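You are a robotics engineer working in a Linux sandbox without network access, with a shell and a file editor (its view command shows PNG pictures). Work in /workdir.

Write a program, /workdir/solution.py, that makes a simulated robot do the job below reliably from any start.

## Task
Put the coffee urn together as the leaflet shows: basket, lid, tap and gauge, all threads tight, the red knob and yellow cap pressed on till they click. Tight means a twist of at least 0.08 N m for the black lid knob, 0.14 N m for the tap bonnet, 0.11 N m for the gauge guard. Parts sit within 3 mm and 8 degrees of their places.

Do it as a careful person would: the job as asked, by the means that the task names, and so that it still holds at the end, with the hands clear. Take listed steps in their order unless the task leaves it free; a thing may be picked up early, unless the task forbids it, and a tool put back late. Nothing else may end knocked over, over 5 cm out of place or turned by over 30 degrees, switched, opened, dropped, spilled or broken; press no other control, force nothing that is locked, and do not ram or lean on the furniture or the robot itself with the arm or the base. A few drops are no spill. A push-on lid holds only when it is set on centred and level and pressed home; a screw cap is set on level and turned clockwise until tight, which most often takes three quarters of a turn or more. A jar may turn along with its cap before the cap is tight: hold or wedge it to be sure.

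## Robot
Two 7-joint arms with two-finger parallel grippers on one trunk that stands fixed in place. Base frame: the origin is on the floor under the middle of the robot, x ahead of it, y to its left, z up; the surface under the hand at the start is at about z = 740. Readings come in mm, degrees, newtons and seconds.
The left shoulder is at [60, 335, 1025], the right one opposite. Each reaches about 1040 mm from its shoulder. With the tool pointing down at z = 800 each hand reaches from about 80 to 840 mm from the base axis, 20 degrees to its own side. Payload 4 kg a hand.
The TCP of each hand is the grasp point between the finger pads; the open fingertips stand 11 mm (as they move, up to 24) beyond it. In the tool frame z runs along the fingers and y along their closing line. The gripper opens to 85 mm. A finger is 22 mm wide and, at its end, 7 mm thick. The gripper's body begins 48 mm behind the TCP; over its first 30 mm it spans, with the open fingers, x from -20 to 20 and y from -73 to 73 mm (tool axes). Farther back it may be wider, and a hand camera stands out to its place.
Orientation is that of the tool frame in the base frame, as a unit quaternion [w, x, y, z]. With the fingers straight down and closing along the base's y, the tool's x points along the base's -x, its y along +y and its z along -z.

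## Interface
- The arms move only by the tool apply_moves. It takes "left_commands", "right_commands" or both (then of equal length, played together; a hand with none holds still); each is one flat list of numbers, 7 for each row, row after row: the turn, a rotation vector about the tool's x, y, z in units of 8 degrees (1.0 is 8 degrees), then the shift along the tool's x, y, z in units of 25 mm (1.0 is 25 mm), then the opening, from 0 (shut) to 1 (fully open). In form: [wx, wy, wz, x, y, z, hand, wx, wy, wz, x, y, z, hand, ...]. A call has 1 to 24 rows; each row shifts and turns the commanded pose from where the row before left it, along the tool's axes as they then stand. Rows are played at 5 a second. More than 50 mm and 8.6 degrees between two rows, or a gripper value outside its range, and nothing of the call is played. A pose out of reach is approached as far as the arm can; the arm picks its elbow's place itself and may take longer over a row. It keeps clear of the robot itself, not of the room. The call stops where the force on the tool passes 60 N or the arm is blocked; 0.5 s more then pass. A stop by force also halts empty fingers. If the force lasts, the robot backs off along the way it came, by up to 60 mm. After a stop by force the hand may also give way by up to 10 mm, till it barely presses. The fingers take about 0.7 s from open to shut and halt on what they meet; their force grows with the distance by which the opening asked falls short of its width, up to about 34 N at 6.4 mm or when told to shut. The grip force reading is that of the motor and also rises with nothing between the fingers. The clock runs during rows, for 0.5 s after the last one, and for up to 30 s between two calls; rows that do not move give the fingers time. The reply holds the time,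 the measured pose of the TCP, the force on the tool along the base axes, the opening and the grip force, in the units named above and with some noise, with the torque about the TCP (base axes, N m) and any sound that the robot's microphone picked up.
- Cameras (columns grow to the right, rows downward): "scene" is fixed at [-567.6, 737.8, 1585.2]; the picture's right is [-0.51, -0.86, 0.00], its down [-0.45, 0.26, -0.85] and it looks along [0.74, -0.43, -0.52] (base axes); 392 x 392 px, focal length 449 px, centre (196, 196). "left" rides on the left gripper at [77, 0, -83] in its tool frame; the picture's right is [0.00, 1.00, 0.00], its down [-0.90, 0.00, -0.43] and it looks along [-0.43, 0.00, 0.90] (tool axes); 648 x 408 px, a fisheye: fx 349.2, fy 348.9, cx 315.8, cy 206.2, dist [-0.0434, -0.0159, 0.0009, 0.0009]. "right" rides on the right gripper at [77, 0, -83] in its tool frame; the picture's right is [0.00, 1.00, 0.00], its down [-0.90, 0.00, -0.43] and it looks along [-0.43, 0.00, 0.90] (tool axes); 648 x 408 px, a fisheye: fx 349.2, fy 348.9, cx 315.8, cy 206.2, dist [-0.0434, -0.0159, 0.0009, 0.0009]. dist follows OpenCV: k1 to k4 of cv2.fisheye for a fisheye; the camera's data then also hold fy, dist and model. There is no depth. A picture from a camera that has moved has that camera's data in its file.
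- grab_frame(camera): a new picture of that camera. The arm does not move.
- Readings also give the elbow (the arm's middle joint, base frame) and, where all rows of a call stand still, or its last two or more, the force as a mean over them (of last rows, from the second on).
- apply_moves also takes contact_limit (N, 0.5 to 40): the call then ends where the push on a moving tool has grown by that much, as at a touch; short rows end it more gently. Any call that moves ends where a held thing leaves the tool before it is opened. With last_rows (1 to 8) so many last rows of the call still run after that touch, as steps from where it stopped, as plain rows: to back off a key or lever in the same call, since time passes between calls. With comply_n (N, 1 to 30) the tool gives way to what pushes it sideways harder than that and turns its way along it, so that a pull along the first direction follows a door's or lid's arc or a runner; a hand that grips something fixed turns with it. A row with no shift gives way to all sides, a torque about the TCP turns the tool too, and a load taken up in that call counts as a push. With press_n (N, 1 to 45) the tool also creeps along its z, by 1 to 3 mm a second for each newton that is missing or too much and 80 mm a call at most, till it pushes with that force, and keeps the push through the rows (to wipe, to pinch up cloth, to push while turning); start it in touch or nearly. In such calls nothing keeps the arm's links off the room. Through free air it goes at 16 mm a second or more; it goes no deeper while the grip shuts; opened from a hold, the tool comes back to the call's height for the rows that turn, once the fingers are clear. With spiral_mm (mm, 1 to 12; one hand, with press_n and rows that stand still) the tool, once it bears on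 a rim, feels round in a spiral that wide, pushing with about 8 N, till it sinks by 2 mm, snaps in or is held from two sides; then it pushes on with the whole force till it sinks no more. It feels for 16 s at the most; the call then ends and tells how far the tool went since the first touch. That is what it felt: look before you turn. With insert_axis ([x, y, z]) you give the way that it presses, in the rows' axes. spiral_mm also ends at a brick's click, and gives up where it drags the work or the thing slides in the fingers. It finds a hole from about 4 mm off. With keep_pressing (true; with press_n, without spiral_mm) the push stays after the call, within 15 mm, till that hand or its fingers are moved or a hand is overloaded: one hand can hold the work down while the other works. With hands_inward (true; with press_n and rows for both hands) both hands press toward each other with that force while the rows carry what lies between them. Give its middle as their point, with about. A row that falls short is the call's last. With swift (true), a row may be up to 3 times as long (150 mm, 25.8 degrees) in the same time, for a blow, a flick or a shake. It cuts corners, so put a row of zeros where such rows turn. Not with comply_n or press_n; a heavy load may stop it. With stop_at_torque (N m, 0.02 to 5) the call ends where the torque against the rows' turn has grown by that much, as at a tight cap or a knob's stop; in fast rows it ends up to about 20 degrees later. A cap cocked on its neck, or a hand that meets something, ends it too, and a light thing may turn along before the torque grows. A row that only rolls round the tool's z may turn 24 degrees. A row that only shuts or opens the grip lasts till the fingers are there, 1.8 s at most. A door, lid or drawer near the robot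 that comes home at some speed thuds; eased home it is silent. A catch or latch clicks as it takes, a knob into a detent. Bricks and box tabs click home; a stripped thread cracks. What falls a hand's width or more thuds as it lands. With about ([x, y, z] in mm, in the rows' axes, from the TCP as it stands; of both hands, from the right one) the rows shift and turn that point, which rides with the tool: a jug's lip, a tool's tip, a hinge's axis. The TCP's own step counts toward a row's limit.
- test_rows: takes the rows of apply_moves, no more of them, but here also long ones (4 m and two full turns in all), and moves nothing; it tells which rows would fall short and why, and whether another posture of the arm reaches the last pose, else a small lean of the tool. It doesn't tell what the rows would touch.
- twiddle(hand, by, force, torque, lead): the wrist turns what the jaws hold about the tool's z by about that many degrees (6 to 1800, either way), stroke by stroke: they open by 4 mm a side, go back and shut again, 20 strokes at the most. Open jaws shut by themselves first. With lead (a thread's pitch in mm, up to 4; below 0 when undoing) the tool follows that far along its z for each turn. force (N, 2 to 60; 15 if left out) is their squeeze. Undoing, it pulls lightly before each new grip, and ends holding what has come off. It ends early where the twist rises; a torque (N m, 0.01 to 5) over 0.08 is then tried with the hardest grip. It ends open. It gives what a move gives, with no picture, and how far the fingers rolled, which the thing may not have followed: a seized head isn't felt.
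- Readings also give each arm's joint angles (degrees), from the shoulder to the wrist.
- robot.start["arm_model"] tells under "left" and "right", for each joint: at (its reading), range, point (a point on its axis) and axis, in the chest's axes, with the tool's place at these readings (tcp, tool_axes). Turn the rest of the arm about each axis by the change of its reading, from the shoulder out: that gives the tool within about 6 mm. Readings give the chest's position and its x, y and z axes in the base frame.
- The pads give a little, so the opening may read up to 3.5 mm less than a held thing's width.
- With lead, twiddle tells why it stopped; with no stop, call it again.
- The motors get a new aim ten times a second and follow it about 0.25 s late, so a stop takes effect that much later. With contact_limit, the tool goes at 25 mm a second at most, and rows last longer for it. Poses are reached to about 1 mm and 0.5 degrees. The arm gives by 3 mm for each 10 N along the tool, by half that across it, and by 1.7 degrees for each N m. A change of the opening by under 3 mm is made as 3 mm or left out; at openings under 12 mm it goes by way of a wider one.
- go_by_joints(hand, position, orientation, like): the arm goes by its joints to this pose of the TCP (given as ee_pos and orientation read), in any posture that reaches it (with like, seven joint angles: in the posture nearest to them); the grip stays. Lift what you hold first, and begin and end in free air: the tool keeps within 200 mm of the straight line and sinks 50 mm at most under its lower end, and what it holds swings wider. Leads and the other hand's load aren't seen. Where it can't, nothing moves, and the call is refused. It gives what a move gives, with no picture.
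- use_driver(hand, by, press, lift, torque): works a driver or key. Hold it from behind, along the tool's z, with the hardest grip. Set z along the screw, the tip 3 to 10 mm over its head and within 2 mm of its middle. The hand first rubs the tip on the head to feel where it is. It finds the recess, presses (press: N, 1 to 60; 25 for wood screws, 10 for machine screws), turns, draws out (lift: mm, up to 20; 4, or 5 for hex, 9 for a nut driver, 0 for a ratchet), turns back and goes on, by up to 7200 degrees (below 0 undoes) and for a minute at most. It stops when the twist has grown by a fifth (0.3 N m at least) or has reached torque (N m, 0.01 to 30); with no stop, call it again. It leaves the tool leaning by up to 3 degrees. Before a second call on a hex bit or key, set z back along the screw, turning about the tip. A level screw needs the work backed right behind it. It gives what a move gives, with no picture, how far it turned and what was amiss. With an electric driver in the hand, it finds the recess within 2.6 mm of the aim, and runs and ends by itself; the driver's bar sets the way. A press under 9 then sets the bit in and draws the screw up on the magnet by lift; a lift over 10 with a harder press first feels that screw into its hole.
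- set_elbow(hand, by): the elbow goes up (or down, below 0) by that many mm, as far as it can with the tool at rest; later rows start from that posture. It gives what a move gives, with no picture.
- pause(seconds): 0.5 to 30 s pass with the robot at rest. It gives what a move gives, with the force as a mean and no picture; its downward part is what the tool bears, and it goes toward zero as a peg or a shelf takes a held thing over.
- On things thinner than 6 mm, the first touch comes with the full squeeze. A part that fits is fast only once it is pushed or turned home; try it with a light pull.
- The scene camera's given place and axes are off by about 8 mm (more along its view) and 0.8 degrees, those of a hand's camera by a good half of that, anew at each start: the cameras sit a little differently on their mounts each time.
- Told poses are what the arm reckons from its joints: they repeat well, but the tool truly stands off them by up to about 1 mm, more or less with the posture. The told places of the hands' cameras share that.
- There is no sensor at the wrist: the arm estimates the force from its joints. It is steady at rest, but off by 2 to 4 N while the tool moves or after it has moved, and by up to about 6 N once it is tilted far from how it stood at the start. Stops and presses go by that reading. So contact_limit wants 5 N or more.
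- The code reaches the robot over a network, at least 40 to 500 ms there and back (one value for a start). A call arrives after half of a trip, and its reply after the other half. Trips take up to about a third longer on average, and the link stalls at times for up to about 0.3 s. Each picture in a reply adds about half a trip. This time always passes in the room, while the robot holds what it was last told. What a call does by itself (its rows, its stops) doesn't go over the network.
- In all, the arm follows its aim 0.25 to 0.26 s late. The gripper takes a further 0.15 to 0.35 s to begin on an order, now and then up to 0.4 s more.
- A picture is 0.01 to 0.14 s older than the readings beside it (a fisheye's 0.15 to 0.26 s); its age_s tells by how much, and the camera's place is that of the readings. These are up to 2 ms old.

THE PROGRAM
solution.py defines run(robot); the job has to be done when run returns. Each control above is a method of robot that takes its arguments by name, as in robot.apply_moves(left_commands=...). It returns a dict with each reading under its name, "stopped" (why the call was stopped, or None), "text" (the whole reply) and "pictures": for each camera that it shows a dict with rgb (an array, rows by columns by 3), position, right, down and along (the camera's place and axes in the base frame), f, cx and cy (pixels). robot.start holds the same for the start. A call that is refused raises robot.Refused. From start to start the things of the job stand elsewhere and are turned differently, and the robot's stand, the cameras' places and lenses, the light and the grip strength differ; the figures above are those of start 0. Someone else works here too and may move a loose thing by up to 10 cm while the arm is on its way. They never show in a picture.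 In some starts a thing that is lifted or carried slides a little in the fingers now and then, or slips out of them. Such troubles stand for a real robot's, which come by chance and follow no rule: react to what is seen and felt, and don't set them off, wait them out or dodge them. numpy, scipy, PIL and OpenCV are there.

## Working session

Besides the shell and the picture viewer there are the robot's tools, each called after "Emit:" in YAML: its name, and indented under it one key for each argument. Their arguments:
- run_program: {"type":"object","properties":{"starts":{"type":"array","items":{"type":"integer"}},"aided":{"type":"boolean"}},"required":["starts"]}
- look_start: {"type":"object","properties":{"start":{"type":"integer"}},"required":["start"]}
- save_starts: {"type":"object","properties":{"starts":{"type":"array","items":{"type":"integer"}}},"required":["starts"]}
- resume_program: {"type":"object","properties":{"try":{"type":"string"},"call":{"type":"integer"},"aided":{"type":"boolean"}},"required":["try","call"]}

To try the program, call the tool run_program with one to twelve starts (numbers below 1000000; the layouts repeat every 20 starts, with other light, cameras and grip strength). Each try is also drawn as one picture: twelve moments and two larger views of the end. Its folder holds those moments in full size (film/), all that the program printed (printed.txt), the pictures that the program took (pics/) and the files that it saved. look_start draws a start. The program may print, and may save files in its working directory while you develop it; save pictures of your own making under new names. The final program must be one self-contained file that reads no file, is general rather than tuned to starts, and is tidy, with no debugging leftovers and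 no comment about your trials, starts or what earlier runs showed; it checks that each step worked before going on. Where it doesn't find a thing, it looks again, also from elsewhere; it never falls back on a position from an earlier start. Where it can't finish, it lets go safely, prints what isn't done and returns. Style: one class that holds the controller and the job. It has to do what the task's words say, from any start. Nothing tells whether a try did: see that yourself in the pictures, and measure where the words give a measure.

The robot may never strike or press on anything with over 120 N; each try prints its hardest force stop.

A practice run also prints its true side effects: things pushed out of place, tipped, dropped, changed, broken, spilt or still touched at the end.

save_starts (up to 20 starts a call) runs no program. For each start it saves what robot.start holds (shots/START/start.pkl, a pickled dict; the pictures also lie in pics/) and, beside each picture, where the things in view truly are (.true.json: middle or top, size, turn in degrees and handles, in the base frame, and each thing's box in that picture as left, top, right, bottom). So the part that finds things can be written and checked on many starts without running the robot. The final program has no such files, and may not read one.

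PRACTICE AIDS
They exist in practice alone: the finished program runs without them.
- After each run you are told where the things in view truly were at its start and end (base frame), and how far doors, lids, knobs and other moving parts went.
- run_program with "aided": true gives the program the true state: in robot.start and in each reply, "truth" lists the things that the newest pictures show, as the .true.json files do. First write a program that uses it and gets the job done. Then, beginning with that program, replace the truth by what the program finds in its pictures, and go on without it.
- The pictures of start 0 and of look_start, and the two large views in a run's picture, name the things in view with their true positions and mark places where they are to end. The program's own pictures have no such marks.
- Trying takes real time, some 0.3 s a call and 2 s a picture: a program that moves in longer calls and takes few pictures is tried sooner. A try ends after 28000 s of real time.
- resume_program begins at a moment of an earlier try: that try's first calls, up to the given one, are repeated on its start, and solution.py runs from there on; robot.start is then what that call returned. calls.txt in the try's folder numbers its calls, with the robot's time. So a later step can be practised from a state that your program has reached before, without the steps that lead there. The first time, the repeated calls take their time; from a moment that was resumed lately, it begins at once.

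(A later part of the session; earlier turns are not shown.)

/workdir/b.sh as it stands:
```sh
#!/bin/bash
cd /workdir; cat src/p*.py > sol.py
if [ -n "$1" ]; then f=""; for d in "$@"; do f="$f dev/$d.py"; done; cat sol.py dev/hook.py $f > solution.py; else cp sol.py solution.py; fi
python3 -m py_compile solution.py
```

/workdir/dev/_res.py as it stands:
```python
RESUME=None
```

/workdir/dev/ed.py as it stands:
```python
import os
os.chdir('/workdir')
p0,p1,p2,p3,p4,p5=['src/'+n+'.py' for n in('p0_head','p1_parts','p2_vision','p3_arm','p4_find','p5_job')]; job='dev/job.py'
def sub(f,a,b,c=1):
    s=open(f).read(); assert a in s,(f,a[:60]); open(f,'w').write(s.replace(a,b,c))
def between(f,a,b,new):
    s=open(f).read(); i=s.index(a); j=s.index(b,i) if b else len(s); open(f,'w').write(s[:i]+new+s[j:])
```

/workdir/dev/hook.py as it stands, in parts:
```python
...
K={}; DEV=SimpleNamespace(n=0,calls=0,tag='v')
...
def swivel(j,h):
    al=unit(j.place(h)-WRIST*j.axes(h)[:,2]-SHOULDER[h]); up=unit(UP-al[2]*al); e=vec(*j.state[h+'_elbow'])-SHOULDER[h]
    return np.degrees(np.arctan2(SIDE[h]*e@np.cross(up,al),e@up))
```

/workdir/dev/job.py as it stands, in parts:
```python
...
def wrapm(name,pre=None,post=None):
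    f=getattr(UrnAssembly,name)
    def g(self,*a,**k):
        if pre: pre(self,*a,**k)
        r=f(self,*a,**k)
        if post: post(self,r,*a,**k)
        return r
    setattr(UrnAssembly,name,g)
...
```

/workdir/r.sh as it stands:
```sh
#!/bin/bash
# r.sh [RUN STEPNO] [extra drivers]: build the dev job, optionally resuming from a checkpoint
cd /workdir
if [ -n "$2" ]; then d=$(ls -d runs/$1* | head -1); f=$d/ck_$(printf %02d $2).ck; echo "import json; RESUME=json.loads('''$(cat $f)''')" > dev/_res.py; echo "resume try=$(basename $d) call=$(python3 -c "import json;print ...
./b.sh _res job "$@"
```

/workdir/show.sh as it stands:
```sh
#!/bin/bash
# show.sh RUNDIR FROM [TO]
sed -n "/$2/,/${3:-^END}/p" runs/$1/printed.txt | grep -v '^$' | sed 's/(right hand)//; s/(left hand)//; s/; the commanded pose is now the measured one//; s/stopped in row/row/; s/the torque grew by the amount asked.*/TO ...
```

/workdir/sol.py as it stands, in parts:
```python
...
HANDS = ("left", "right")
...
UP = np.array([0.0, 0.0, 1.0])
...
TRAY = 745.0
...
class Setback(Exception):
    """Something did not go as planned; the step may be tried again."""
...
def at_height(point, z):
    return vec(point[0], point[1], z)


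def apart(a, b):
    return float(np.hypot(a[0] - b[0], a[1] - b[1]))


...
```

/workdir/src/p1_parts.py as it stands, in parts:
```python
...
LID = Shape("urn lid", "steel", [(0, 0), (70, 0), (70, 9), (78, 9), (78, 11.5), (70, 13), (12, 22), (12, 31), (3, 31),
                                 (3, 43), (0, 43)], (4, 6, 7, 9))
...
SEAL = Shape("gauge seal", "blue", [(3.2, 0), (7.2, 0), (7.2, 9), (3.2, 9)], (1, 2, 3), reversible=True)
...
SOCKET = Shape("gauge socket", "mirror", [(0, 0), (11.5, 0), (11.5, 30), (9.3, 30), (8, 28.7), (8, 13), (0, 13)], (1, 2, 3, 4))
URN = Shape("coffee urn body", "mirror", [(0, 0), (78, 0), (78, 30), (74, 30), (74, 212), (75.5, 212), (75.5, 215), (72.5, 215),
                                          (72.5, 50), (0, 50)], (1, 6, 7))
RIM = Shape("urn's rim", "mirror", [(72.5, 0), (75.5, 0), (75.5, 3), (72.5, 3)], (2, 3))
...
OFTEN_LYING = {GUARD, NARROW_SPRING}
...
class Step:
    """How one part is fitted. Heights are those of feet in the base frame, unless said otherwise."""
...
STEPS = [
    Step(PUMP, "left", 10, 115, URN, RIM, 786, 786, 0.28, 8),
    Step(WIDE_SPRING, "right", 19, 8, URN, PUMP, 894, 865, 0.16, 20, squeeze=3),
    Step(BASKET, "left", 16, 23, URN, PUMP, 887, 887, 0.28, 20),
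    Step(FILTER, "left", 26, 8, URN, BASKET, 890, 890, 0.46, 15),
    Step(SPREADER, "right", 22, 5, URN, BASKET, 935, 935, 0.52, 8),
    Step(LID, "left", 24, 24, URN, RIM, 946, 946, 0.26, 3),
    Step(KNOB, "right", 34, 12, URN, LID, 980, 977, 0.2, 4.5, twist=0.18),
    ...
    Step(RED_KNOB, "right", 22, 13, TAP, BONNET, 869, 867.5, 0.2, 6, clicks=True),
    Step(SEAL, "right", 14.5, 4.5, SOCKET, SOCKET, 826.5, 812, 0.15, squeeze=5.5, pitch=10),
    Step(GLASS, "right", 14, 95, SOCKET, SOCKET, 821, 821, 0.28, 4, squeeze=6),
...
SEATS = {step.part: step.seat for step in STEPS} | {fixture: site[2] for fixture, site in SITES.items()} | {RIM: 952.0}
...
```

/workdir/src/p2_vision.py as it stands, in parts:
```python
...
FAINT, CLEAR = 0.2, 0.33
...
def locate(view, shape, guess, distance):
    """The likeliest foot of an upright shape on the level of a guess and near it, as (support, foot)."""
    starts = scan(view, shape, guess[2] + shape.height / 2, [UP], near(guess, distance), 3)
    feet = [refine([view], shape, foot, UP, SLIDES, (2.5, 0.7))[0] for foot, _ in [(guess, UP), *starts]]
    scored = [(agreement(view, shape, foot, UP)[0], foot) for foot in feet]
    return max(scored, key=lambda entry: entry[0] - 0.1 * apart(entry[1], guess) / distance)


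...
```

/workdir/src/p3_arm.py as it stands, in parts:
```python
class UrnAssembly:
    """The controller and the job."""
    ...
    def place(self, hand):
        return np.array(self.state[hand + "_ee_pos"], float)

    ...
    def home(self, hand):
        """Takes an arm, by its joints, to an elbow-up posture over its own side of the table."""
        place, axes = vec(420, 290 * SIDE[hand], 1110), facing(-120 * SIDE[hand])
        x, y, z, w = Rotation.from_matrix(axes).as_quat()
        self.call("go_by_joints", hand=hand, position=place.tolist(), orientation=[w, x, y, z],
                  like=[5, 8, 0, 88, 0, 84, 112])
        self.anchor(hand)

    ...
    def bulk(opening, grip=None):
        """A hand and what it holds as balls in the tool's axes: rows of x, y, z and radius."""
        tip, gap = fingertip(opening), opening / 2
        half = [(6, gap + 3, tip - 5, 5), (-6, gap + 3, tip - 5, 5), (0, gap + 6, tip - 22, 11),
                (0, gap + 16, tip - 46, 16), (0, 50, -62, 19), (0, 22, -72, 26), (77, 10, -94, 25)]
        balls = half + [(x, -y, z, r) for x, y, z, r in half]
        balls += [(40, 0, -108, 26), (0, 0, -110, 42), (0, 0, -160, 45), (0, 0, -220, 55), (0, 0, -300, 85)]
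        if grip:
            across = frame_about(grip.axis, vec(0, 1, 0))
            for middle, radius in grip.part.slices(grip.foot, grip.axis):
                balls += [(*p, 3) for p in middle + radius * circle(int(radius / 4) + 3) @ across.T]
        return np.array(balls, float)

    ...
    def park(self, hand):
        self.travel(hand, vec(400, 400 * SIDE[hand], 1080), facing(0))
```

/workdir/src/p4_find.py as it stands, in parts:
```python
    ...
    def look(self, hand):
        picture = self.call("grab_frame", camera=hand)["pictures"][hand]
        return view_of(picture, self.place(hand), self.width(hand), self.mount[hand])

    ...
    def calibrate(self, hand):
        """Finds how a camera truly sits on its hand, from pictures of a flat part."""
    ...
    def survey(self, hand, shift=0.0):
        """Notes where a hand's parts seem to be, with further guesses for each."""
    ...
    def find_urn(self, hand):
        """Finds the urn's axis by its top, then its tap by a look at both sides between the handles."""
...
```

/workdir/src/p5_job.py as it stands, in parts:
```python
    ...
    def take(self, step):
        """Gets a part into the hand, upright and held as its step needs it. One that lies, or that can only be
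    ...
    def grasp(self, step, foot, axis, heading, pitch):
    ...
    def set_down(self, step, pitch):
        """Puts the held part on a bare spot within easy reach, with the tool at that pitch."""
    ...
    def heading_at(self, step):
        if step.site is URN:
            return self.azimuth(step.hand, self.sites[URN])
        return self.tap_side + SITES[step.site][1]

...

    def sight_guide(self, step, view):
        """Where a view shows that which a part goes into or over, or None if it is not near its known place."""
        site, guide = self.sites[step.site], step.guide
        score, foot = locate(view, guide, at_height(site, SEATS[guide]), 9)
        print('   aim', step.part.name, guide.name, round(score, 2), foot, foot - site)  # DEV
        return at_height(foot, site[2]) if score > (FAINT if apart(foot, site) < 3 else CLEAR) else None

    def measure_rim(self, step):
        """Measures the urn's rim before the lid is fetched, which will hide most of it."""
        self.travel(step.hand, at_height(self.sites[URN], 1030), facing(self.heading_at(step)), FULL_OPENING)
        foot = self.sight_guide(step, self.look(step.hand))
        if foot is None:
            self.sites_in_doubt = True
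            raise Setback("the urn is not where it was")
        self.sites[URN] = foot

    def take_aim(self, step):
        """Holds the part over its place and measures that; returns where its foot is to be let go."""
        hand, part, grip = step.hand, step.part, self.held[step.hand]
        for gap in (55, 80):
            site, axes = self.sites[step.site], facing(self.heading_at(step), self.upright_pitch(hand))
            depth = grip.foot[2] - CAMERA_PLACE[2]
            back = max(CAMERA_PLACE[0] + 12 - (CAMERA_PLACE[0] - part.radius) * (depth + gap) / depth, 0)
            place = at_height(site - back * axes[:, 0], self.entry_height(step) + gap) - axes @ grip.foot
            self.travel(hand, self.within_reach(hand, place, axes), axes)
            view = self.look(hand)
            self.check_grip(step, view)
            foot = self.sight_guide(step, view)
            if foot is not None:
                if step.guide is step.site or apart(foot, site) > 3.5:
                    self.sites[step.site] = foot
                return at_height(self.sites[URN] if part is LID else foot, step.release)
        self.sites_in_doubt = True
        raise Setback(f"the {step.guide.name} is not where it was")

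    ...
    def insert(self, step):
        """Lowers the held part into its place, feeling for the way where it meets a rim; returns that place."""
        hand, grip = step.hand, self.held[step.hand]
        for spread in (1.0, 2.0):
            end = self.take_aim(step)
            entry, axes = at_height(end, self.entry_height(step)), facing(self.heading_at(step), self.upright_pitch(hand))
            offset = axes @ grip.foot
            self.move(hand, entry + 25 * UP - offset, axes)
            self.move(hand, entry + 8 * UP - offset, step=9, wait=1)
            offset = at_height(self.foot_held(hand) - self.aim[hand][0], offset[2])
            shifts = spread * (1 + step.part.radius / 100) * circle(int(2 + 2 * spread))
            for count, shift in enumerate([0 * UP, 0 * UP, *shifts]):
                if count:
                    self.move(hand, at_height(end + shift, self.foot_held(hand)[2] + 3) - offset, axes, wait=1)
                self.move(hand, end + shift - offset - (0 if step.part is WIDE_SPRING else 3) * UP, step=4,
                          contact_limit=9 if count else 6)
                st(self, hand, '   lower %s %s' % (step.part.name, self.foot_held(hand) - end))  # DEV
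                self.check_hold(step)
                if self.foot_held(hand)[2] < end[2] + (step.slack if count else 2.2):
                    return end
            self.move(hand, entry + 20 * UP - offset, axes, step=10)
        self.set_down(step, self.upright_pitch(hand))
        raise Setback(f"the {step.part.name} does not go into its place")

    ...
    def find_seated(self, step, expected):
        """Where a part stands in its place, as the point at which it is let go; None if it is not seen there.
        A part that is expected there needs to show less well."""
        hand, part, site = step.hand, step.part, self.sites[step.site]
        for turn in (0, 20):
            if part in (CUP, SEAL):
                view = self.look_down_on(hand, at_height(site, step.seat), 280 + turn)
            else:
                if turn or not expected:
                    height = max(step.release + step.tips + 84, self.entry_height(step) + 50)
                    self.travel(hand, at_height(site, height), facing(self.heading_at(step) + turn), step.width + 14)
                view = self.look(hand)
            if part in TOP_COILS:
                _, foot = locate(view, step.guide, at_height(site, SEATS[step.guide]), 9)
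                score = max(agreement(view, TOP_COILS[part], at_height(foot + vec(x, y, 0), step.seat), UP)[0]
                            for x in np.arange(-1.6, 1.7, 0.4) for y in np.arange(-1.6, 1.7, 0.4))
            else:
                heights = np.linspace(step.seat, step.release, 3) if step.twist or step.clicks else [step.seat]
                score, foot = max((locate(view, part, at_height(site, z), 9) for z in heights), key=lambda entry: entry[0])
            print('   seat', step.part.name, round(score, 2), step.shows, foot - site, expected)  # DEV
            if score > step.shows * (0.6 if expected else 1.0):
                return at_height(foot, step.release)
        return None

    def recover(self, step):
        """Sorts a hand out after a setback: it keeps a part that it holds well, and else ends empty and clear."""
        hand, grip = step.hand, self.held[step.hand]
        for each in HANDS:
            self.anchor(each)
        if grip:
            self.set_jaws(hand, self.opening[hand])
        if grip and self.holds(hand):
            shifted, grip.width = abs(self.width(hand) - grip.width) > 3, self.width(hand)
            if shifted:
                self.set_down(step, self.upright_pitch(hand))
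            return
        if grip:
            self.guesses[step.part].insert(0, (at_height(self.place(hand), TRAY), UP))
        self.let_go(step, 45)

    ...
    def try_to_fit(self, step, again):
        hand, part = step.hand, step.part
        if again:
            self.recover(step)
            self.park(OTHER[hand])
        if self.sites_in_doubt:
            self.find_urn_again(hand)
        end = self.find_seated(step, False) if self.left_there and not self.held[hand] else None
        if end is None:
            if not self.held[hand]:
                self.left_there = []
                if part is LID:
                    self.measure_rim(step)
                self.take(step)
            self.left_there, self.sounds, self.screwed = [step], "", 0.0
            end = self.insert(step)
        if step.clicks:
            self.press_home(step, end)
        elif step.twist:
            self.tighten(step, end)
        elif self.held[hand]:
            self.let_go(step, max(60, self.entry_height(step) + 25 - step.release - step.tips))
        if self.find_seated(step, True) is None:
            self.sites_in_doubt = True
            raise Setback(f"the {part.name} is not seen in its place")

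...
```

```bash
cd /workdir && python3 - <<'E'
import glob,re
for f in sorted(glob.glob('runs/03[0-2]*/printed.txt')):
    L=open(f).read().split('\n')
    for i,l in enumerate(L):
        m=re.match(r'   grip ([a-z ]+) (-?[\d.]+) (-?[\d.]+) (\[.*\]) (.*)',l)
        if m and float(m[3])>1.35*float(m[2]) and float(m[3])>0.25:
            print(f[5:16],m[1],m[2],m[3],m[4],m[5][:5],'|',L[i-1][8:80] if 'TRUE INH' in L[i-1] else '','ADOPTED' in L[i+1])
E
for d in runs/032* runs/030*; do sed -n '/^== urn lid/,/^== black/p' $d/printed.txt | grep -E 'aim urn|held|lower|SEATED' | sed 's/  */ /g; s/ t=.*//; s/aim urn lid urn.s rim//; s/952. *\].*/]/; s/lower urn lid/L/; s/SEATED urn lid/S/; s/tilt.*//' | awk '/S/{print;exit} /L/{if(n++==0)print;next} {print}' | tr '\n' ' '; echo; done
```

```text
030_start60 wide basket spring 0.24 0.33 [-3.09  0.    0.53] -11.9 |  False
030_start60 gauge cap 0.15 0.28 [ 0.22  0.   -5.06] 1.999 |  False
030_start61 coffee basket 0.37 0.51 [ 1.    0.   -0.01] 1.999 |  False
030_start66 seat cup 0.18 0.42 [-1.94  0.    1.94] -5.99 |  True
030_start69 wide basket spring 0.22 0.3 [-1.33  0.   -0.04] -5.99 |  False
030_start70 narrow tap spring 0.22 0.32 [-2.05  0.    1.02] -7.99 |  False
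030_start70 gauge cap 0.15 0.27 [ 0.56  0.   -4.  ] 3.999 |  False
030_start76 wide basket spring 0.27 0.39 [-2.52  0.    0.81] -9.99 |  False
030_start76 gauge seal 0.28 0.57 [0.17 0.   0.99] 0.0 |  True
032_start85 urn lid 0.08 0.44 [-3.97  0.   -0.25] -7.99 | INHAND urn lid [-0.95  0.28 -0.13] tilt 8 t 424.4 True
032_start97 urn lid 0.23 0.4 [ 2.08  0.   -0.11] 3.999 | INHAND urn lid [ 0.41 -0.16 -1.14] tilt 6 t 457.5 False
  0.78 [497.21 -47.26 ]  held [ 0.39 0. 47.8 ] 23.6  STOP stopped in row 6 (left hand): the held thing left the tool; the commanded pose is now the measured one 482.3 w 0.0 36.0 
  0.83 [495.41 46.83 ]  held [-0.24 -0. 47.1 ] 23.5   0.43 [497.34 45.76 ]  L [-0.04 -0.09 2.7 ]  S [495.0, 47.0, 967.0]  
  0.79 [491.42 21.42 ]  held [-1.48 0. 48.19] 24.0   0.4 [491.02 19.21 ]  L [-0.59 -0.57 -0.3 ]  S [492.0, 20.0, 967.0]  
  0.74 [494.11 -54.14 ]  held [ 0.22 -0. 47.3 ] 23.6   0.34 [490.88 -50.16 ]  L [0.39 0.22 6.4 ]   0.35 [497.03 -56.23 ]  S [496.0, -54.0, 967.0]  
  0.75 [494.52 49.25 ]  held [-0.47 -0. 47.2 ] 24.0   0.41 [496.18 49.6 ]  L [ 1.02 -0.43 0.2 ]  S [495.0, 49.0, 967.0]  
  0.74 [498.04 -32.12 ]  held [-0.54 0. 48.3 ] 23.9   0.39 [499.71 -32.31 ]  L [-0.25 1.36 2.6 ]  S [499.0, -33.0, 967.0]  
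  0.86 [497.26 64.29 ]  held [-1.01 -0. 47.4 ] 23.7   0.43 [498.18 63.27 ]  L [0.45 0.13 0.1 ]  S [499.0, 64.0, 967.0]  
  0.73 [495.28 -1.66 ]  held [ 0.14 -0. 47.8 ] 24.0   0.4 [496.41 -2.29 ]  L [0.11 0.29 0.2 ]  S [496.0, -3.0, 967.0]  
  0.74 [495.06 -2.55 ]  held [-0.59 -0. 48.4 ] 24.1   0.4 [495.04 -2.2 ]  L [ 0.8 -0.34 0.4 ]  S [496.0, -3.0, 967.0]  
  0.83 [496.9 -28.79 ]  held [ 0.14 0. 47.5 ] 24.0   0.46 [497.05 -29.5 ]  L [-0.13 0.37 0.1 ]  S [496.0, -28.0, 967.0]  
  0.78 [496.33 -30.16 ]  held [ 0.5 0. 48.59] 24.0   0.37 [499.29 -32.4 ]  L [-0.78 0.66 5.2 ]   0.3 [497.5 -30.98 ]  S [498.0, -30.0, 972.0]  
  0.78 [497.55 -5.22 ]  held [-0.25 -0. 48.18] 24.2   0.43 [497.79 -5.6 ]  L [-0.42 0.56 1.12]  S [497.0, -4.0, 967.0]  
  0.81 [496. 112.86 ]  held [-0.8 -0. 47.5] 24.0   0.4 [497.34 111.22 ]  L [ 0.18 -1.22 0.2 ]  S [496.0, 112.0, 967.0]  
  0.82 [494.99 -48.68 ]  held [-0.36 -0. 47.2 ] 23.5   0.41 [495.36 -48.54 ]  L [-0.23 -0.56 0.3 ]  S [495.0, -50.0, 967.0]  

  0.8 [494.12 -21.04 ]  held [-0.16 -0. 48.2 ] 23.4   0.41 [495.29 -21.71 ]  L [ 0.48 -0.09 0.3 ]  S [494.0, -21.0, 967.0]  
  0.77 [497.31 -32. ]  held [-1.33 -0. 47.69] 24.0   0.39 [497.29 -31.9 ]  L [ 0.42 -0.71 -0.21]  S [498.0, -33.0, 967.0]  
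  0.81 [496.97 -38.68 ]  held [-0.25 -0. 47.3 ] 23.8   0.42 [496.62 -38.74 ]  L [ 0.21 -0.69 0.5 ]  S [498.0, -39.0, 967.0]  

  0.78 [492.51 -2.1 ]  held [-0.86 -0. 47.7 ] 24.0   0.44 [493.26 -2.08 ]  L [0.46 0.25 0.3 ]  S [493.0, -3.0, 967.0]  
```

```bash
cd /workdir && PYTHONPATH=dev:$PYTHONPATH python3 - <<'E'
from ed import *
sub(p1,'Step(LID, "left", 24, 24, URN, RIM, 946, 946, 0.26, 3)','Step(LID, "left", 24, 24, URN, RIM, 946, 946, 0.42, 3)')
sub(p1,'Step(SEAL, "right", 14.5, 4.5, SOCKET, SOCKET, 826.5, 812, 0.15, squeeze=5.5, pitch=10)','Step(SEAL, "right", 14.5, 5.2, SOCKET, SOCKET, 826, 812, 0.15, 1.7, squeeze=5.5, pitch=10)')
sub(p5,'(step.slack if count else 2.2)','(step.slack if count else min(step.slack, 2.2))')
between(p5,'    def sight_guide','    def measure_rim','''    def sight_guide(self, step, view):
        """Where a view shows that which a part goes into or over, or None if it is not near its known place.
        What shows of the rim beside the held lid can only confirm that place."""
        site, guide = self.sites[step.site], step.guide
        score, foot = locate(view, guide, at_height(site, SEATS[guide]), 9)
        print('   aim', step.part.name, guide.name, round(score, 2), foot, foot - site)  # DEV
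        if step.part is LID and self.held[step.hand] and apart(foot, site) < 7:
            foot = site
        return at_height(foot, site[2]) if score > (FAINT if apart(foot, site) < 3 else CLEAR) else None

''')
sub(p5,'return at_height(self.sites[URN] if part is LID else foot, step.release)','return at_height(foot, step.release)')
sub(p5,'''        if grip:
            self.guesses[step.part].insert(0, (at_height(self.place(hand), TRAY), UP))
''','''        if grip:
            self.guesses[step.part].insert(0, (at_height(self.place(hand), TRAY), UP))
            if apart(self.place(hand), self.sites[step.site]) > 60:
                self.left_there = []
''')
sub(p5,'''step.release - step.tips))
''','''step.release - step.tips))
        if part is SEAL:
            self.check_sunk(step)
''')
sub(p5,'    def recover(self, step):','''    def check_sunk(self, step):
        """Takes a part up again that has stayed on the mouth of its socket instead of sinking in."""
        view = self.look(step.hand)
        _, socket = locate(view, step.site, self.sites[step.site], 9)
        score, foot = locate(view, step.part, at_height(socket, step.release + 1.5), 9)
        print('   sunk', round(score, 2), foot - socket)  # DEV
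        if score > CLEAR and apart(foot, socket) < 3.5:
            self.grasp(step, foot, UP, self.heading_at(step), step.pitch)
            raise Setback(f"the {step.part.name} has not sunk in")

    def recover(self, step):''')
E
cat > dev/estand.py <<'E'
def run(robot):
    j=UrnAssembly(robot)
    for t in robot.start.get('truth') or []: K[t['name']]=t
    for h in HANDS: j.home(h)
    j.park('left'); j.calibrate('right'); j.find_urn('right'); j.survey('right')
    wrapm('travel',post=lambda j,r,h,p,a,*k: abs(a[2,2])<.85 and print('      pitched',p,j.state[h+'_joint angles'],'swivel %.0f'%swivel(j,h)))
    for s in STEPS:
        if s.part in OFTEN_LYING and K[s.part.name]['tilt']>45:
            print('==',s.part.name)
            for attempt in range(3):
                try:
                    if attempt: j.recover(s)
                    if not j.held['right']: j.take(s)
                    j.set_down(s,0); break
                except Setback as e: print('SETBACK',e)
    j.park('right'); print('END'+'\n'*2500)
E
./r.sh; ./b.sh _res job estand
```

```text
(no output)
```

Emit:
run_program:
  starts: [86,95,92,88]
  aided: true

```text
start 86: the program crashed; ended at 305 s after 143 calls; force stops 0; side effects: cu guard is still touched; picture: runs/034_start86/film.png
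truly, at the start (base frame, mm): coffee urn body middle [455.0, -24.0, 847.0], turned -90.0 degrees; pump tube middle [541.0, 173.0, 827.0], turned -97.0 degrees; wide basket spring middle [425.0, -241.0, 756.0], turned -90.0 degrees; coffee basket middle [365.0, 221.0, 769.0], turned -97.0 degrees; mesh filter middle [379.0, 364.0, 756.0], turned -97.0 degrees; water spreader middle [515.0, -276.0, 753.0], turned -90.0 degrees; urn lid middle [537.0, 318.0, 766.0], turned -97.0 degrees; seat cup middle [315.0, -241.0, 754.0], turned -90.0 degrees; tap stem middle [315.0, -306.0, 776.0], turned -90.0 degrees; narrow tap spring middle [237.0, -474.0, 746.0], turned -89.0 degrees; gauge seal middle [402.0, -517.0, 744.0], turned 31.0 degrees; gauge tube middle [540.0, -381.0, 807.0], turned -90.0 degrees; black lid knob middle [498.0, -416.0, 759.0], turned -17.0 degrees; tap bonnet middle [390.0, -301.0, 756.0], turned -90.0 degrees; red tap knob middle [385.0, -366.0, 760.0], turned -90.0 degrees; gauge guard middle [520.0, -535.0, 753.0], turned -148.0 degrees
truly, at the end (base frame, mm): coffee urn body middle [455.0, -24.0, 847.0], turned -90.0 degrees; pump tube middle [541.0, 173.0, 827.0], turned -97.0 degrees; wide basket spring middle [425.0, -241.0, 756.0], turned -90.0 degrees; coffee basket middle [365.0, 221.0, 769.0], turned -97.0 degrees; mesh filter middle [379.0, 364.0, 756.0], turned -97.0 degrees; water spreader middle [515.0, -276.0, 753.0], turned -90.0 degrees; urn lid middle [537.0, 318.0, 766.0], turned -97.0 degrees; seat cup middle [315.0, -241.0, 754.0], turned -90.0 degrees; tap stem middle [315.0, -306.0, 776.0], turned -90.0 degrees; narrow tap spring middle [659.0, -55.0, 750.0], turned 49.0 degrees; gauge seal middle [402.0, -517.0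, 744.0], turned 31.0 degrees; gauge tube middle [540.0, -381.0, 807.0], turned -90.0 degrees; black lid knob middle [498.0, -416.0, 759.0], turned -17.0 degrees; tap bonnet middle [390.0, -301.0, 756.0], turned -90.0 degrees; red tap knob middle [385.0, -366.0, 760.0], turned -90.0 degrees; gauge guard middle [558.0, -345.0, 1023.0], turned 178.0 degrees
 0.0
   set down 10.0 [686.83 -52.48 745.  ] [0. 0. 1.] -95.738337202815 35.19058187515909
      pitched [685.11 -69.6  795.2 ] [-1.9, 61.5, -20.5, 67.6, -23.0, 46.3, -87.4] swivel 19
   confirm [-0.4, 0.67, 0.19]
   found 0.62 [688.06 -51.86 749.75] [0. 0. 1.] true [689.0, -53.0, 750.0] tilt 0 z[740.0, 760.0]
   grips [0, 0, 2, 12]
   hover narrow tap spring [688.07 -52.43 740.  ] 0.6539552482848587 [ 0.01 -0.57  0.  ] 0.0 0.0
   down [-0.67  0.03 -0.09] t=246.3 r [687.4 -52.4 773. ] hd 0.0 lean [0.   0.11] F [ 0.8  2.1 -0.3] Tz 0.03 w 27.9 0.1  
   shut t=249.3 r [687.5 -52.3 773.5] hd 0.0 lean [0.   0.11] F [ 0.5  1.9 -0.3] Tz 0.03 w 12.8 17.0  
   lifted t=250.7 r [687.7 -52.5 798.1] hd 0.0 lean [0.   0.11] F [ 0.6  0.1 -1.2] Tz -0.06 w 12.8 17.3  
   held [ 0.74  0.   33.  ] 12.8
   TRUE INHAND narrow tap spring [1.42 1.04 0.23] tilt 22 t 256.4
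   grip narrow tap spring 0.39 0.39 [0. 0. 1.] 0.0
   set down 10.0 [657.31 -53.83 745.01] [-0.  0.  1.] -64.79072638532568 0
== gauge guard
   confirm [0.56, 0.25, 0.02]
   found 0.52 [ 519.48 -532.98  752.85] [-0.84 -0.54 -0.03] true [520.0, -535.0, 753.0] tilt 92 z[735.0, 771.0]
   grips [478, 15, 1, 147, 111, 111, 1]
   hover gauge guard [ 574.56 -498.02  755.13] 0.6762659681802852 [-0.04 -0.34  0.  ] 212.6316449804974 0
   down [ 0.53 -1.06  0.18] t=292.0 r [ 495.7 -549.9  765.6] hd -147.0 lean [-0.25  0.04] F [1.5 0.1 0.2] Tz 0.09 w 37.2 0.1  
   shut t=294.6 r [ 495.7 -550.   765.6] hd -147.1 lean [-0.22 -0.06] F [ 1.7  0.1 -0.3] Tz 0.08 w 20.9 32.0  
   lifted t=296.1 r [ 495.5 -549.6  790.1] hd -147.0 lean [-0.22 -0.07] F [ 0.2  0.6 -0.6] Tz -0.05 w 20.9 31.9  
   held [-94.43   0.    10.18] 20.9
   TRUE INHAND gauge guard [ 0.48  0.46 -0.68] tilt 70 t 304.9
   grip gauge guard 0.58 0.58 [0. 0. 0.] 0.0
Traceback (most recent call last):
  File "solution.py", line 1765, in run
    if not j.held['right']: j.take(s)
                            ~~~~~~^^^
  File "solution.py", line 1202, in take
    self.set_down(step, pitch)
    ~~~~~~~~~~~~~^^^^^^^^^^^^^
  File "solution.py", line 1707, in g
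    r=f(self,*a,**k)
  File "solution.py", line 1281, in set_down
    raise Unfinished(f"there is no room to put the {part.name} down")
<run_path>.Unfinished: there is no room to put the gauge guard down

start 95: the program ran to its end; ended at 246 s after 144 calls; force stops 0; side effects: none; picture: runs/034_start95/film.png
truly, at the start (base frame, mm): coffee urn body middle [639.0, 9.0, 847.0], turned -179.0 degrees; pump tube middle [713.0, 210.0, 827.0], turned -95.0 degrees; wide basket spring middle [625.0, -191.0, 756.0], turned -90.0 degrees; coffee basket middle [536.0, 252.0, 769.0], turned -95.0 degrees; mesh filter middle [545.0, 395.0, 756.0], turned -95.0 degrees; water spreader middle [715.0, -226.0, 753.0], turned -90.0 degrees; urn lid middle [705.0, 354.0, 766.0], turned -95.0 degrees; seat cup middle [515.0, -191.0, 754.0], turned -90.0 degrees; tap stem middle [515.0, -256.0, 776.0], turned -90.0 degrees; narrow tap spring middle [557.0, -459.0, 746.0], turned -179.0 degrees; gauge seal middle [622.0, -494.0, 744.0], turned 73.0 degrees; gauge tube middle [740.0, -331.0, 807.0], turned -90.0 degrees; black lid knob middle [673.0, -346.0, 759.0], turned 23.0 degrees; tap bonnet middle [590.0, -251.0, 756.0], turned -90.0 degrees; red tap knob middle [585.0, -316.0, 760.0], turned -90.0 degrees; gauge guard middle [770.0, -406.0, 810.0], turned -157.0 degrees
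truly, at the end (base frame, mm): coffee urn body middle [639.0, 9.0, 847.0], turned -179.0 degrees; pump tube middle [713.0, 210.0, 827.0], turned -95.0 degrees; wide basket spring middle [625.0, -191.0, 756.0], turned -90.0 degrees; coffee basket middle [536.0, 252.0, 769.0], turned -95.0 degrees; mesh filter middle [545.0, 395.0, 756.0], turned -95.0 degrees; water spreader middle [715.0, -226.0, 753.0], turned -90.0 degrees; urn lid middle [705.0, 354.0, 766.0], turned -95.0 degrees; seat cup middle [515.0, -191.0, 754.0], turned -90.0 degrees; tap stem middle [515.0, -256.0, 776.0], turned -90.0 degrees; narrow tap spring middle [621.0, -309.0, 751.0], turned -87.0 degrees; gauge seal middle [622.0, -494.0, 744.0], turned 73.0 degrees; gauge tube middle [740.0, -331.0, 807.0], turned -90.0 degrees; black lid knob middle [673.0, -346.0, 759.0], turned 23.0 degrees; tap bonnet middle [590.0, -251.0, 756.0], turned -90.0 degrees; red tap knob middle [585.0, -316.0, 760.0], turned -91.0 degrees; gauge guard middle [770.0, -406.0, 810.0], turned -157.0 degrees

start 92: the program ran to its end; ended at 253 s after 125 calls; force stops 0; side effects: none; picture: runs/034_start92/film.png
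truly, at the start (base frame, mm): coffee urn body middle [433.0, 5.0, 847.0], turned -99.0 degrees; pump tube middle [594.0, 244.0, 827.0], turned -92.0 degrees; wide basket spring middle [475.0, -191.0, 756.0], turned -90.0 degrees; coffee basket middle [415.0, 276.0, 769.0], turned -92.0 degrees; mesh filter middle [416.0, 420.0, 756.0], turned -92.0 degrees; water spreader middle [565.0, -226.0, 753.0], turned -90.0 degrees; urn lid middle [586.0, 376.0, 766.0], turned 86.0 degrees; seat cup middle [365.0, -191.0, 754.0], turned -90.0 degrees; tap stem middle [365.0, -256.0, 776.0], turned -90.0 degrees; narrow tap spring middle [321.0, -333.0, 755.0], turned -149.0 degrees; gauge seal middle [450.0, -472.0, 744.0], turned -21.0 degrees; gauge tube middle [590.0, -331.0, 807.0], turned -90.0 degrees; black lid knob middle [515.0, -346.0, 759.0], turned -10.0 degrees; tap bonnet middle [440.0, -251.0, 756.0], turned -90.0 degrees; red tap knob middle [435.0, -316.0, 760.0], turned -90.0 degrees; gauge guard middle [537.0, -386.0, 758.0], turned 30.0 degrees
truly, at the end (base frame, mm): coffee urn body middle [433.0, 5.0, 847.0], turned -99.0 degrees; pump tube middle [594.0, 244.0, 827.0], turned -92.0 degrees; wide basket spring middle [475.0, -191.0, 756.0], turned -90.0 degrees; coffee basket middle [415.0, 276.0, 769.0], turned -92.0 degrees; mesh filter middle [416.0, 420.0, 756.0], turned -92.0 degrees; water spreader middle [565.0, -226.0, 753.0], turned -90.0 degrees; urn lid middle [586.0, 376.0, 766.0], turned 86.0 degrees; seat cup middle [365.0, -191.0, 754.0], turned -90.0 degrees; tap stem middle [365.0, -256.0, 776.0], turned -90.0 degrees; narrow tap spring middle [321.0, -333.0, 755.0], turned -149.0 degrees; gauge seal middle [450.0, -472.0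, 744.0], turned -21.0 degrees; gauge tube middle [590.0, -331.0, 807.0], turned -90.0 degrees; black lid knob middle [515.0, -346.0, 759.0], turned -10.0 degrees; tap bonnet middle [440.0, -251.0, 756.0], turned -90.0 degrees; red tap knob middle [435.0, -316.0, 760.0], turned -90.0 degrees; gauge guard middle [622.0, -32.0, 805.0], turned -128.0 degrees

start 88: the program crashed; ended at 130 s after 68 calls; force stops 0; side effects: cu guard is still touched; picture: runs/034_start88/film.png
truly, at the start (base frame, mm): coffee urn body middle [497.0, -50.0, 847.0], turned -87.0 degrees; pump tube middle [625.0, 183.0, 827.0], turned -92.0 degrees; wide basket spring middle [525.0, -241.0, 756.0], turned -90.0 degrees; coffee basket middle [446.0, 216.0, 769.0], turned -92.0 degrees; mesh filter middle [448.0, 360.0, 756.0], turned -92.0 degrees; water spreader middle [615.0, -276.0, 753.0], turned -90.0 degrees; urn lid middle [609.0, 327.0, 766.0], turned -92.0 degrees; seat cup middle [415.0, -241.0, 754.0], turned -90.0 degrees; tap stem middle [415.0, -306.0, 776.0], turned -90.0 degrees; narrow tap spring middle [458.0, -541.0, 750.0], turned 39.0 degrees; gauge seal middle [516.0, -450.0, 749.0], turned -23.0 degrees; gauge tube middle [640.0, -381.0, 807.0], turned -90.0 degrees; black lid knob middle [559.0, -393.0, 759.0], turned -172.0 degrees; tap bonnet middle [490.0, -301.0, 756.0], turned -90.0 degrees; red tap knob middle [485.0, -366.0, 760.0], turned -90.0 degrees; gauge guard middle [632.0, -533.0, 753.0], turned -3.0 degrees
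truly, at the end (base frame, mm): coffee urn body middle [497.0, -50.0, 847.0], turned -87.0 degrees; pump tube middle [625.0, 183.0, 827.0], turned -92.0 degrees; wide basket spring middle [525.0, -241.0, 756.0], turned -90.0 degrees; coffee basket middle [446.0, 216.0, 769.0], turned -92.0 degrees; mesh filter middle [448.0, 360.0, 756.0], turned -92.0 degrees; water spreader middle [615.0, -276.0, 753.0], turned -90.0 degrees; urn lid middle [609.0, 327.0, 766.0], turned -92.0 degrees; seat cup middle [415.0, -241.0, 754.0], turned -90.0 degrees; tap stem middle [415.0, -306.0, 776.0], turned -90.0 degrees; narrow tap spring middle [458.0, -541.0, 750.0], turned 39.0 degrees; gauge seal middle [516.0, -450.0, 749.0], turned -23.0 degrees; gauge tube middle [640.0, -381.0, 807.0], turned -90.0 degrees; black lid knob middle [559.0, -393.0, 759.0], turned -172.0 degrees; tap bonnet middle [490.0, -301.0, 756.0], turned -90.0 degrees; red tap knob middle [485.0, -366.0, 760.0], turned -90.0 degrees; gauge guard middle [557.0, -354.0, 1022.0], turned 179.0 degrees
 -0.76 -0.3  -0.29] [ 615.73 -276.65  745.  ] [0.07 0.19 0.14 0.01 0.2  0.73 0.02 0.06 0.01 0.07 0.39 0.07 0.12 0.1  0.26 0.13]
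   rim [532.66 -50.11 952.  ] 0.7408580224598142
   rim [534.14 -48.76 952.  ] 0.6330555051233194
   sides 2.0 [(np.float64(-0.00586122080722066), np.float64(9.0)), (np.float64(0.35691349487377033), np.float64(-177.5))]
   true urn (array([531.95, -48.17, 847.  ]), -177.0)
   survey water spreader [0.72, 0.19, 0.13, 0.11]
   survey seat cup [0.74, 0.04, 0.03, 0.02]
   survey red tap knob [0.59, 0.0, 0.0, 0.0]
   survey gauge cap [0.64, 0.02, 0.02, 0.01]
   survey gauge seal [0.61, 0.09, 0.08, 0.06]
   survey tap bonnet [0.76, 0.54, 0.33, 0.13]
   survey black lid knob [0.74, 0.13, 0.11, 0.11]
   survey tap stem [0.65, 0.24, 0.18, 0.16]
   survey wide basket spring [0.7, 0.25, 0.19, 0.12]
   survey gauge tube [0.37, 0.16, 0.15, 0.11]
   survey gauge guard [0.47, 0.2, 0.19, 0.14]
   survey narrow tap spring [0.4, 0.29, 0.21, 0.2]
== gauge guard
   confirm [0.5, -0.14, -0.06]
   found 0.49 [ 632.54 -533.78  752.85] [ 1.   -0.05 -0.03] true [632.0, -533.0, 753.0] tilt 92 z[735.0, 771.0]
   grips [596, 0, 215, 6, 220, 151, 173]
   hover gauge guard [ 565.62 -529.5   755.13] 0.5840436750819042 [-1.56  0.76  0.  ] 356.9118901359096 0
   down [0.24 0.06 0.08] t=122.4 r [ 660.  -534.2  765.5] hd -3.4 lean [-0.23  0.01] F [-0.7 -1.   2.9] Tz 0.16 w 36.1 0.0  
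   shut t=124.9 r [ 660.1 -534.3  765.8] hd -2.9 lean [-0.23  0.01] F [-0.5 -0.3  1.3] Tz 0.05 w 20.7 38.1  
   lifted t=126.4 r [ 659.7 -534.3  789.8] hd -2.9 lean [-0.23  0.01] F [-1.6 -1.7 -0.9] Tz -0.04 w 20.7 37.5  
   held [-94.49   0.    10.36] 20.7
   TRUE INHAND gauge guard [-0.07 -0.54  0.03] tilt 70 t 130.1
   grip gauge guard 0.52 0.5 [ 0.36  0.   -3.29] -1.9999999999426932
Traceback (most recent call last):
  File "solution.py", line 1765, in run
    if not j.held['right']: j.take(s)
                            ~~~~~~^^^
  File "solution.py", line 1202, in take
    self.set_down(step, pitch)
    ~~~~~~~~~~~~~^^^^^^^^^^^^^
  File "solution.py", line 1707, in g
    r=f(self,*a,**k)
  File "solution.py", line 1281, in set_down
    raise Unfinished(f"there is no room to put the {part.name} down")
<run_path>.Unfinished: there is no room to put the gauge guard down
```

```bash
cd /workdir; for s in 86 95 92; do W=175 ./show.sh 034_start$s '^== ' '^END' | grep -v -E 'survey|shut t|lifted' | head -48; echo ======; done
```

```text
== narrow tap spring
 confirm [-0.17, -0.14, -0.14]
 confirm [-0.15, -0.17, 0.01]
 confirm [0.84, -0.0, 0.05]
 found 0.87 [ 237.52 -473.96 746.8 ] [1. 0.01 0. ] true [237.0, -474.0, 746.0] tilt 90 z[737.0, 755.0]
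 grips [243, 396, 228, 222, 222, 228, 228, 443, 443, 228, 449, 0, 0, 449]
 hover narrow tap spring [ 246.55 -473.73 746.8 ] 0.58 [-0.72 0.17 0. ] 0.31 20
 down [-0.58 0.25 -0.2 ] t=164.4 r [ 243.9 -473.4 767.7] hd 0.1 F [ 0.1 0.9 -0.6] Tz 0.06 w 29.7 0.1 
 held [ 9.65 0. 18.73] 12.3
 TRUE INHAND narrow tap spring [0.8 0.84 0.38] tilt 132 t 174.3
 grip narrow tap spring 0.21 0.21 [ 0.94 0. -0.34] 0.0
 set down 17.91337700728302 [ 635.22 -280.28 751.81] [-1. -0.09 -0. ] 5.434111507437287 20
 confirm [0.79, 0.07]
 found 0.86 [ 625.13 -281.48 746.8 ] [-1. -0.07 0. ] true [626.0, -282.0, 746.0] tilt 90 z[737.0, 755.0]
 grips [5, 447, 0, 257, 257, 0, 0, 258, 258, 0, 1, 251, 251, 1]
 pitched [ 607.5 -282.76 809.33] [25.1, 51.5, 26.1, 135.5, 9.4, -59.7, -23.5] swivel -19
 hover narrow tap spring [ 634.83 -280.53 746.8 ] 0.82 [-0.03 0.24 0. ] 4.149163201719464 -55.0
 down [-0.39 0.71 -0.33] t=203.7 r [ 607.1 -282. 764. ] hd 4.2 F [1.9 0. 2.4] Tz -0.02 w 27.9 0.0 
 held [ 1.94 0. 32.6 ] 12.3
 TRUE INHAND narrow tap spring [-0.11 0.39 0.27] tilt 57 t 213.5
 grip narrow tap spring 0.15 0.15 [0.58 0. 0.82] 0.0
 set down 10.0 [686.83 -52.48 745. ] [0. 0. 1.] -95.738337202815 35.19058187515909
 pitched [685.11 -69.6 795.2 ] [-1.9, 61.5, -20.5, 67.6, -23.0, 46.3, -87.4] swivel 19
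 confirm [-0.4, 0.67, 0.19]
 found 0.62 [688.06 -51.86 749.75] [0. 0. 1.] true [689.0, -53.0, 750.0] z[740.0, 760.0]
 grips [0, 0, 2, 12]
 hover narrow tap spring [688.07 -52.43 740. ] 0.65 [ 0.01 -0.57 0. ] 0.0 0.0
 down [-0.67 0.03 -0.09] t=246.3 r [687.4 -52.4 773. ] hd 0.0 F [ 0.8 2.1 -0.3] Tz 0.03 w 27.9 0.1 
 held [ 0.74 0. 33. ] 12.8
 TRUE INHAND narrow tap spring [1.42 1.04 0.23] tilt 22 t 256.4
 grip narrow tap spring 0.39 0.39 [0. 0. 1.] 0.0
 set down 10.0 [657.31 -53.83 745.01] [-0. 0. 1.] -64.79072638532568 0
== gauge guard
 confirm [0.56, 0.25, 0.02]
 found 0.52 [ 519.48 -532.98 752.85] [-0.84 -0.54 -0.03] true [520.0, -535.0, 753.0] tilt 92 z[735.0, 771.0]
 grips [478, 15, 1, 147, 111, 111, 1]
 hover gauge guard [ 574.56 -498.02 755.13] 0.67 [-0.04 -0.34 0. ] 212.6316449804974 0
 down [ 0.53 -1.06 0.18] t=292.0 r [ 495.7 -549.9 765.6] hd -147.0 F [1.5 0.1 0.2] Tz 0.09 w 37.2 0.1 
 held [-94.43 0. 10.18] 20.9
 TRUE INHAND gauge guard [ 0.48 0.46 -0.68] tilt 70 t 304.9
 grip gauge guard 0.58 0.58 [0. 0. 0.] 0.0
Traceback (most recent call last):
 File "solution.py", line 1765, in run
 if not j.held['right']: j.take(s)
======
== narrow tap spring
 confirm [0.62, -0.21]
 found 0.65 [ 556.23 -458.67 746.8 ] [-0. 1. 0.] true [557.0, -459.0, 746.0] tilt 90 z[737.0, 755.0]
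 grips [176, 571, 3, 7, 7, 3, 10, 222, 222, 10, 116, 3, 3, 116]
 hover narrow tap spring [ 557.03 -468.57 746.8 ] 0.59 [ 0.76 -0.16 0. ] -89.74883871261012 0
 down [-0.53 -0.58 0.41] t=117.4 r [ 556.5 -459.4 766. ] hd -89.7 F [-1.9 0.3 -0.3] Tz 0.16 w 29.2 0.2 
 held [ 9.07 -0. 19.25] 12.5
 TRUE INHAND narrow tap spring [0.81 0.53 0.87] tilt 68 t 125.9
 grip narrow tap spring 0.4 0.25 [0. 0. 0.] 0.0
 set down 37.08027903654292 [ 630.79 -309.09 751.8 ] [-1. -0.05 0.01] 2.599525947607007 0
 confirm [0.41]
 found 0.47 [ 620.19 -309.87 751.8 ] [ 1. -0.01 0. ] true [621.0, -310.0, 751.0] tilt 90 z[742.0, 760.0]
 grips [516, 23, 256, 9, 9, 256, 259, 9, 9, 259, 249, 80, 80, 249]
 pitched [ 602.51 -309.78 814.33] [11.7, 48.6, 10.7, 136.5, 1.0, -59.4, -9.9] swivel -7
 hover narrow tap spring [ 629.84 -309.15 751.8 ] 0.39 [-0.09 0.77 0. ] -0.28 -55.0
 down [ 1.64 -0.85 7.87] t=148.3 r [ 604.1 -310.7 777.2] hd -0.2 F [-1.3 -0.2 0.4] Tz 0.31 w 28.0 0.1 row 7 : TOUCH
SETBACK something is in the fingers' way at the narrow tap spring
 confirm [0.37]
 found 0.44 [ 620.16 -310.1 751.8 ] [-1. -0.03 0. ] true [621.0, -310.0, 751.0] tilt 90 z[742.0, 760.0]
 grips [37, 510, 24, 262, 277, 9, 23, 265, 280, 8, 88, 264, 279, 73]
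 hover narrow tap spring [ 630.38 -309.43 751.8 ] 0.34 [0.48 0.36 0. ] 1.835032239432636 0
 down [-0.55 -0.54 -0.79] t=163.9 r [ 620.1 -310.6 769.8] hd 1.8 F [-0.3 0.2 -1.9] Tz 0.05 w 30.0 0.0 
 held [10.2 -0. 18.06] 12.5
 TRUE INHAND narrow tap spring [ 0.68 -0. 0.96] tilt 68 t 171.9
 grip narrow tap spring 0.34 0.26 [0. 0. 0.] 0.0
 set down 35.746914625463205 [ 631.24 -310.3 751.8 ] [-1. -0.04 0.01] 2.476227793021619 0
 confirm [0.38]
 found 0.41 [ 621.13 -311.73 751.8 ] [ 1. -0.06 0. ] true [622.0, -311.0, 751.0] tilt 90 z[742.0, 760.0]
 grips [530, 23, 247, 11, 11, 247, 252, 10, 10, 252, 227, 91, 91, 227]
 pitched [ 603.48 -310.7 814.33] [10.6, 48.2, 5.6, 135.8, -7.0, -58.0, -5.8] swivel -3
 hover narrow tap spring [ 630.52 -308.68 751.8 ] 0.40 [-0.34 3.62 0. ] -3.334438767221191 -55.0
 down [ 1.57 -1.5 8.57] t=195.4 r [ 604.8 -310.3 777.9] hd -3.5 F [-0.7 1. 0.2] Tz 0.22 w 28.0 0.0 row 7 : TOUCH
SETBACK something is in the fingers' way at the narrow tap spring
 confirm [0.35]
 found 0.39 [ 621.09 -311.11 751.8 ] [-1. -0.05 0. ] true [622.0, -311.0, 751.0] tilt 90 z[742.0, 760.0]
 grips [35, 511, 25, 260, 275, 10, 22, 266, 281, 7, 87, 263, 278, 72]
 hover narrow tap spring [ 631.24 -309.86 751.8 ] 0.38 [0.41 0.74 0. ] 3.0066778283476374 0
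 down [-0.01 0.08 0.71] t=210.9 r [ 621.5 -310.4 771.3] hd 3.1 F [ 0.4 -0.2 1. ] Tz 0.23 w 30.0 0.0 
 held [ 9.83 -0. 19.46] 12.8
 TRUE INHAND narrow tap spring [ 0.6 -0.04 0.64] tilt 68 t 217.4
 grip narrow tap spring 0.31 0.29 [0. 0. 0.] 0.0
 set down 36.540912232235286 [ 629.9 -309.38 751.88] [-1. -0.04 -0. ] 2.5737597633059606 0
 confirm [0.4]
 found 0.47 [ 619.6 -309.44 751.8 ] [ 1. -0.02 0. ] true [621.0, -309.0, 751.0] tilt 90 z[742.0, 760.0]
 grips [515, 24, 255, 9, 9, 255, 257, 10, 10, 257, 244, 81, 81, 244]
 pitched [ 601.92 -309.15 814.33] [3.7, 48.3, -1.4, 136.1, -6.1, -59.3, 0.9] swivel 2
 hover narrow tap spring [ 629.64 -309.31 751.8 ] 0.38 [0.29 0.28 0. ] -0.92 -55.0
 down [ 2.45 -1.27 6.77] t=240.2 r [ 604.7 -311. 776.1] hd -0.1 F [-0.7 0.1 0.7] Tz 0.29 w 28.0 0.5 row 7 : TOUCH
======
== gauge guard
 confirm [0.45, -0.05, 0.08]
 found 0.45 [ 536.42 -386.84 757.85] [ 0.86 0.5 -0.03] true [537.0, -386.0, 758.0] tilt 92 z[740.0, 776.0]
 grips [325, 58, 174, 60, 282, 93, 33]
 hover gauge guard [ 483.39 -423.4 760.13] 0.16 [ 3.57 -3.68 0. ] -149.8435918908042 20
 down [ 0.06 -0.14 15.46] t=119.2 r [ 560.3 -379.7 788.2] hd -149.8 F [-1.2 0.4 -0.3] Tz 0.0 w 36.5 0.1 row 6 : TOUCH
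SETBACK something is in the fingers' way at the gauge guard
 confirm [0.45, -0.07, 0.06]
 found 0.53 [ 538.46 -389.16 757.85] [ 0.86 0.5 -0.03] true [539.0, -388.0, 757.0] tilt 92 z[736.0, 779.0]
 grips [338, 69, 188, 75, 291, 104, 46]
 hover gauge guard [ 481.02 -420.2 760.13] 0.16 [-0.9 1.95 0. ] -149.73629728126116 20
 down [-0.39 0.61 -0.44] t=144.3 r [ 556.7 -374.4 772.3] hd -149.6 F [1.5 1. 0.1] Tz 0.0 w 36.5 0.1 
 held [ 87.35 -0. -18.47] 19.2
 TRUE INHAND gauge guard [ 0.31 -0.78 -0.01] tilt 134 t 154.8
 grip gauge guard 0.19 0.4 [ 2.3 0. -4.64] 1.9999999999426907
 ADOPTED
 set down 38.11950901190024 [681.83 -74.41 763.79] [-0.92 -0.39 -0.07] 22.73719914949736 20
 confirm [0.54, 0.21]
 found 0.60 [ 617.69 -100.24 752.85] [-0.92 -0.39 -0.03] true [618.0, -100.0, 752.0] tilt 92 z[730.0, 775.0]
 grips [16, 260, 1, 260, 6, 267, 3]
 pitched [ 583.73 -114.55 809.23] [25.4, 48.7, 4.8, 131.8, 3.2, -55.3, -4.6] swivel -2
 hover gauge guard [678.45 -75.92 755.13] 0.61 [ 0.43 -1.09 0. ] 22.84090936073913 -55.0
 down [0.13 0.07 0.07] t=185.6 r [ 584.1 -115.1 764.3] hd 22.4 F [ 0.7 -1.6 -3.2] Tz 0.06 w 37.6 0.0 
 held [51.42 0. 88.76] 19.2
 TRUE INHAND gauge guard [ 0.16 -1.2 0.68] tilt 60 t 193.4
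 grip gauge guard 0.52 0.52 [0.6 0. 0.8] 0.0
 set down 10.0 [625.12 8.22 745. ] [ 0. -0. 1.] -88.72803756924017 37.21274357227627
 pitched [625.4 -4.5 883.16] [6.0, 50.7, -14.7, 72.4, -31.8, 52.9, -85.0] swivel 12
 confirm [0.63]
 found 0.62 [625.13 8.01 805.5 ] [0. 0. 1.] true [625.0, 9.0, 805.0] z[740.0, 871.0]
 grips [0, 1, 5, 10]
 hover gauge guard [625.77 8.44 740. ] 0.66 [0.64 0.43 0. ] 0.0 0.0
 down [-0.57 -0.04 -0.12] t=226.1 r [625.2 8.4 878.8] hd 0.2 F [-0.2 2.1 0.3] Tz -0.29 w 37.6 0.1 
 held [ 1.12 -0. 138.8 ] 19.5
 TRUE INHAND gauge guard [-0.15 -0.42 0.38] tilt 22 t 233.6
 grip gauge guard 0.54 0.54 [0. 0. 0.] 0.0
 set down 10.0 [623.4 -32.66 745.06] [-0. 0. 1.] -61.757120056360996 0
END
======
```

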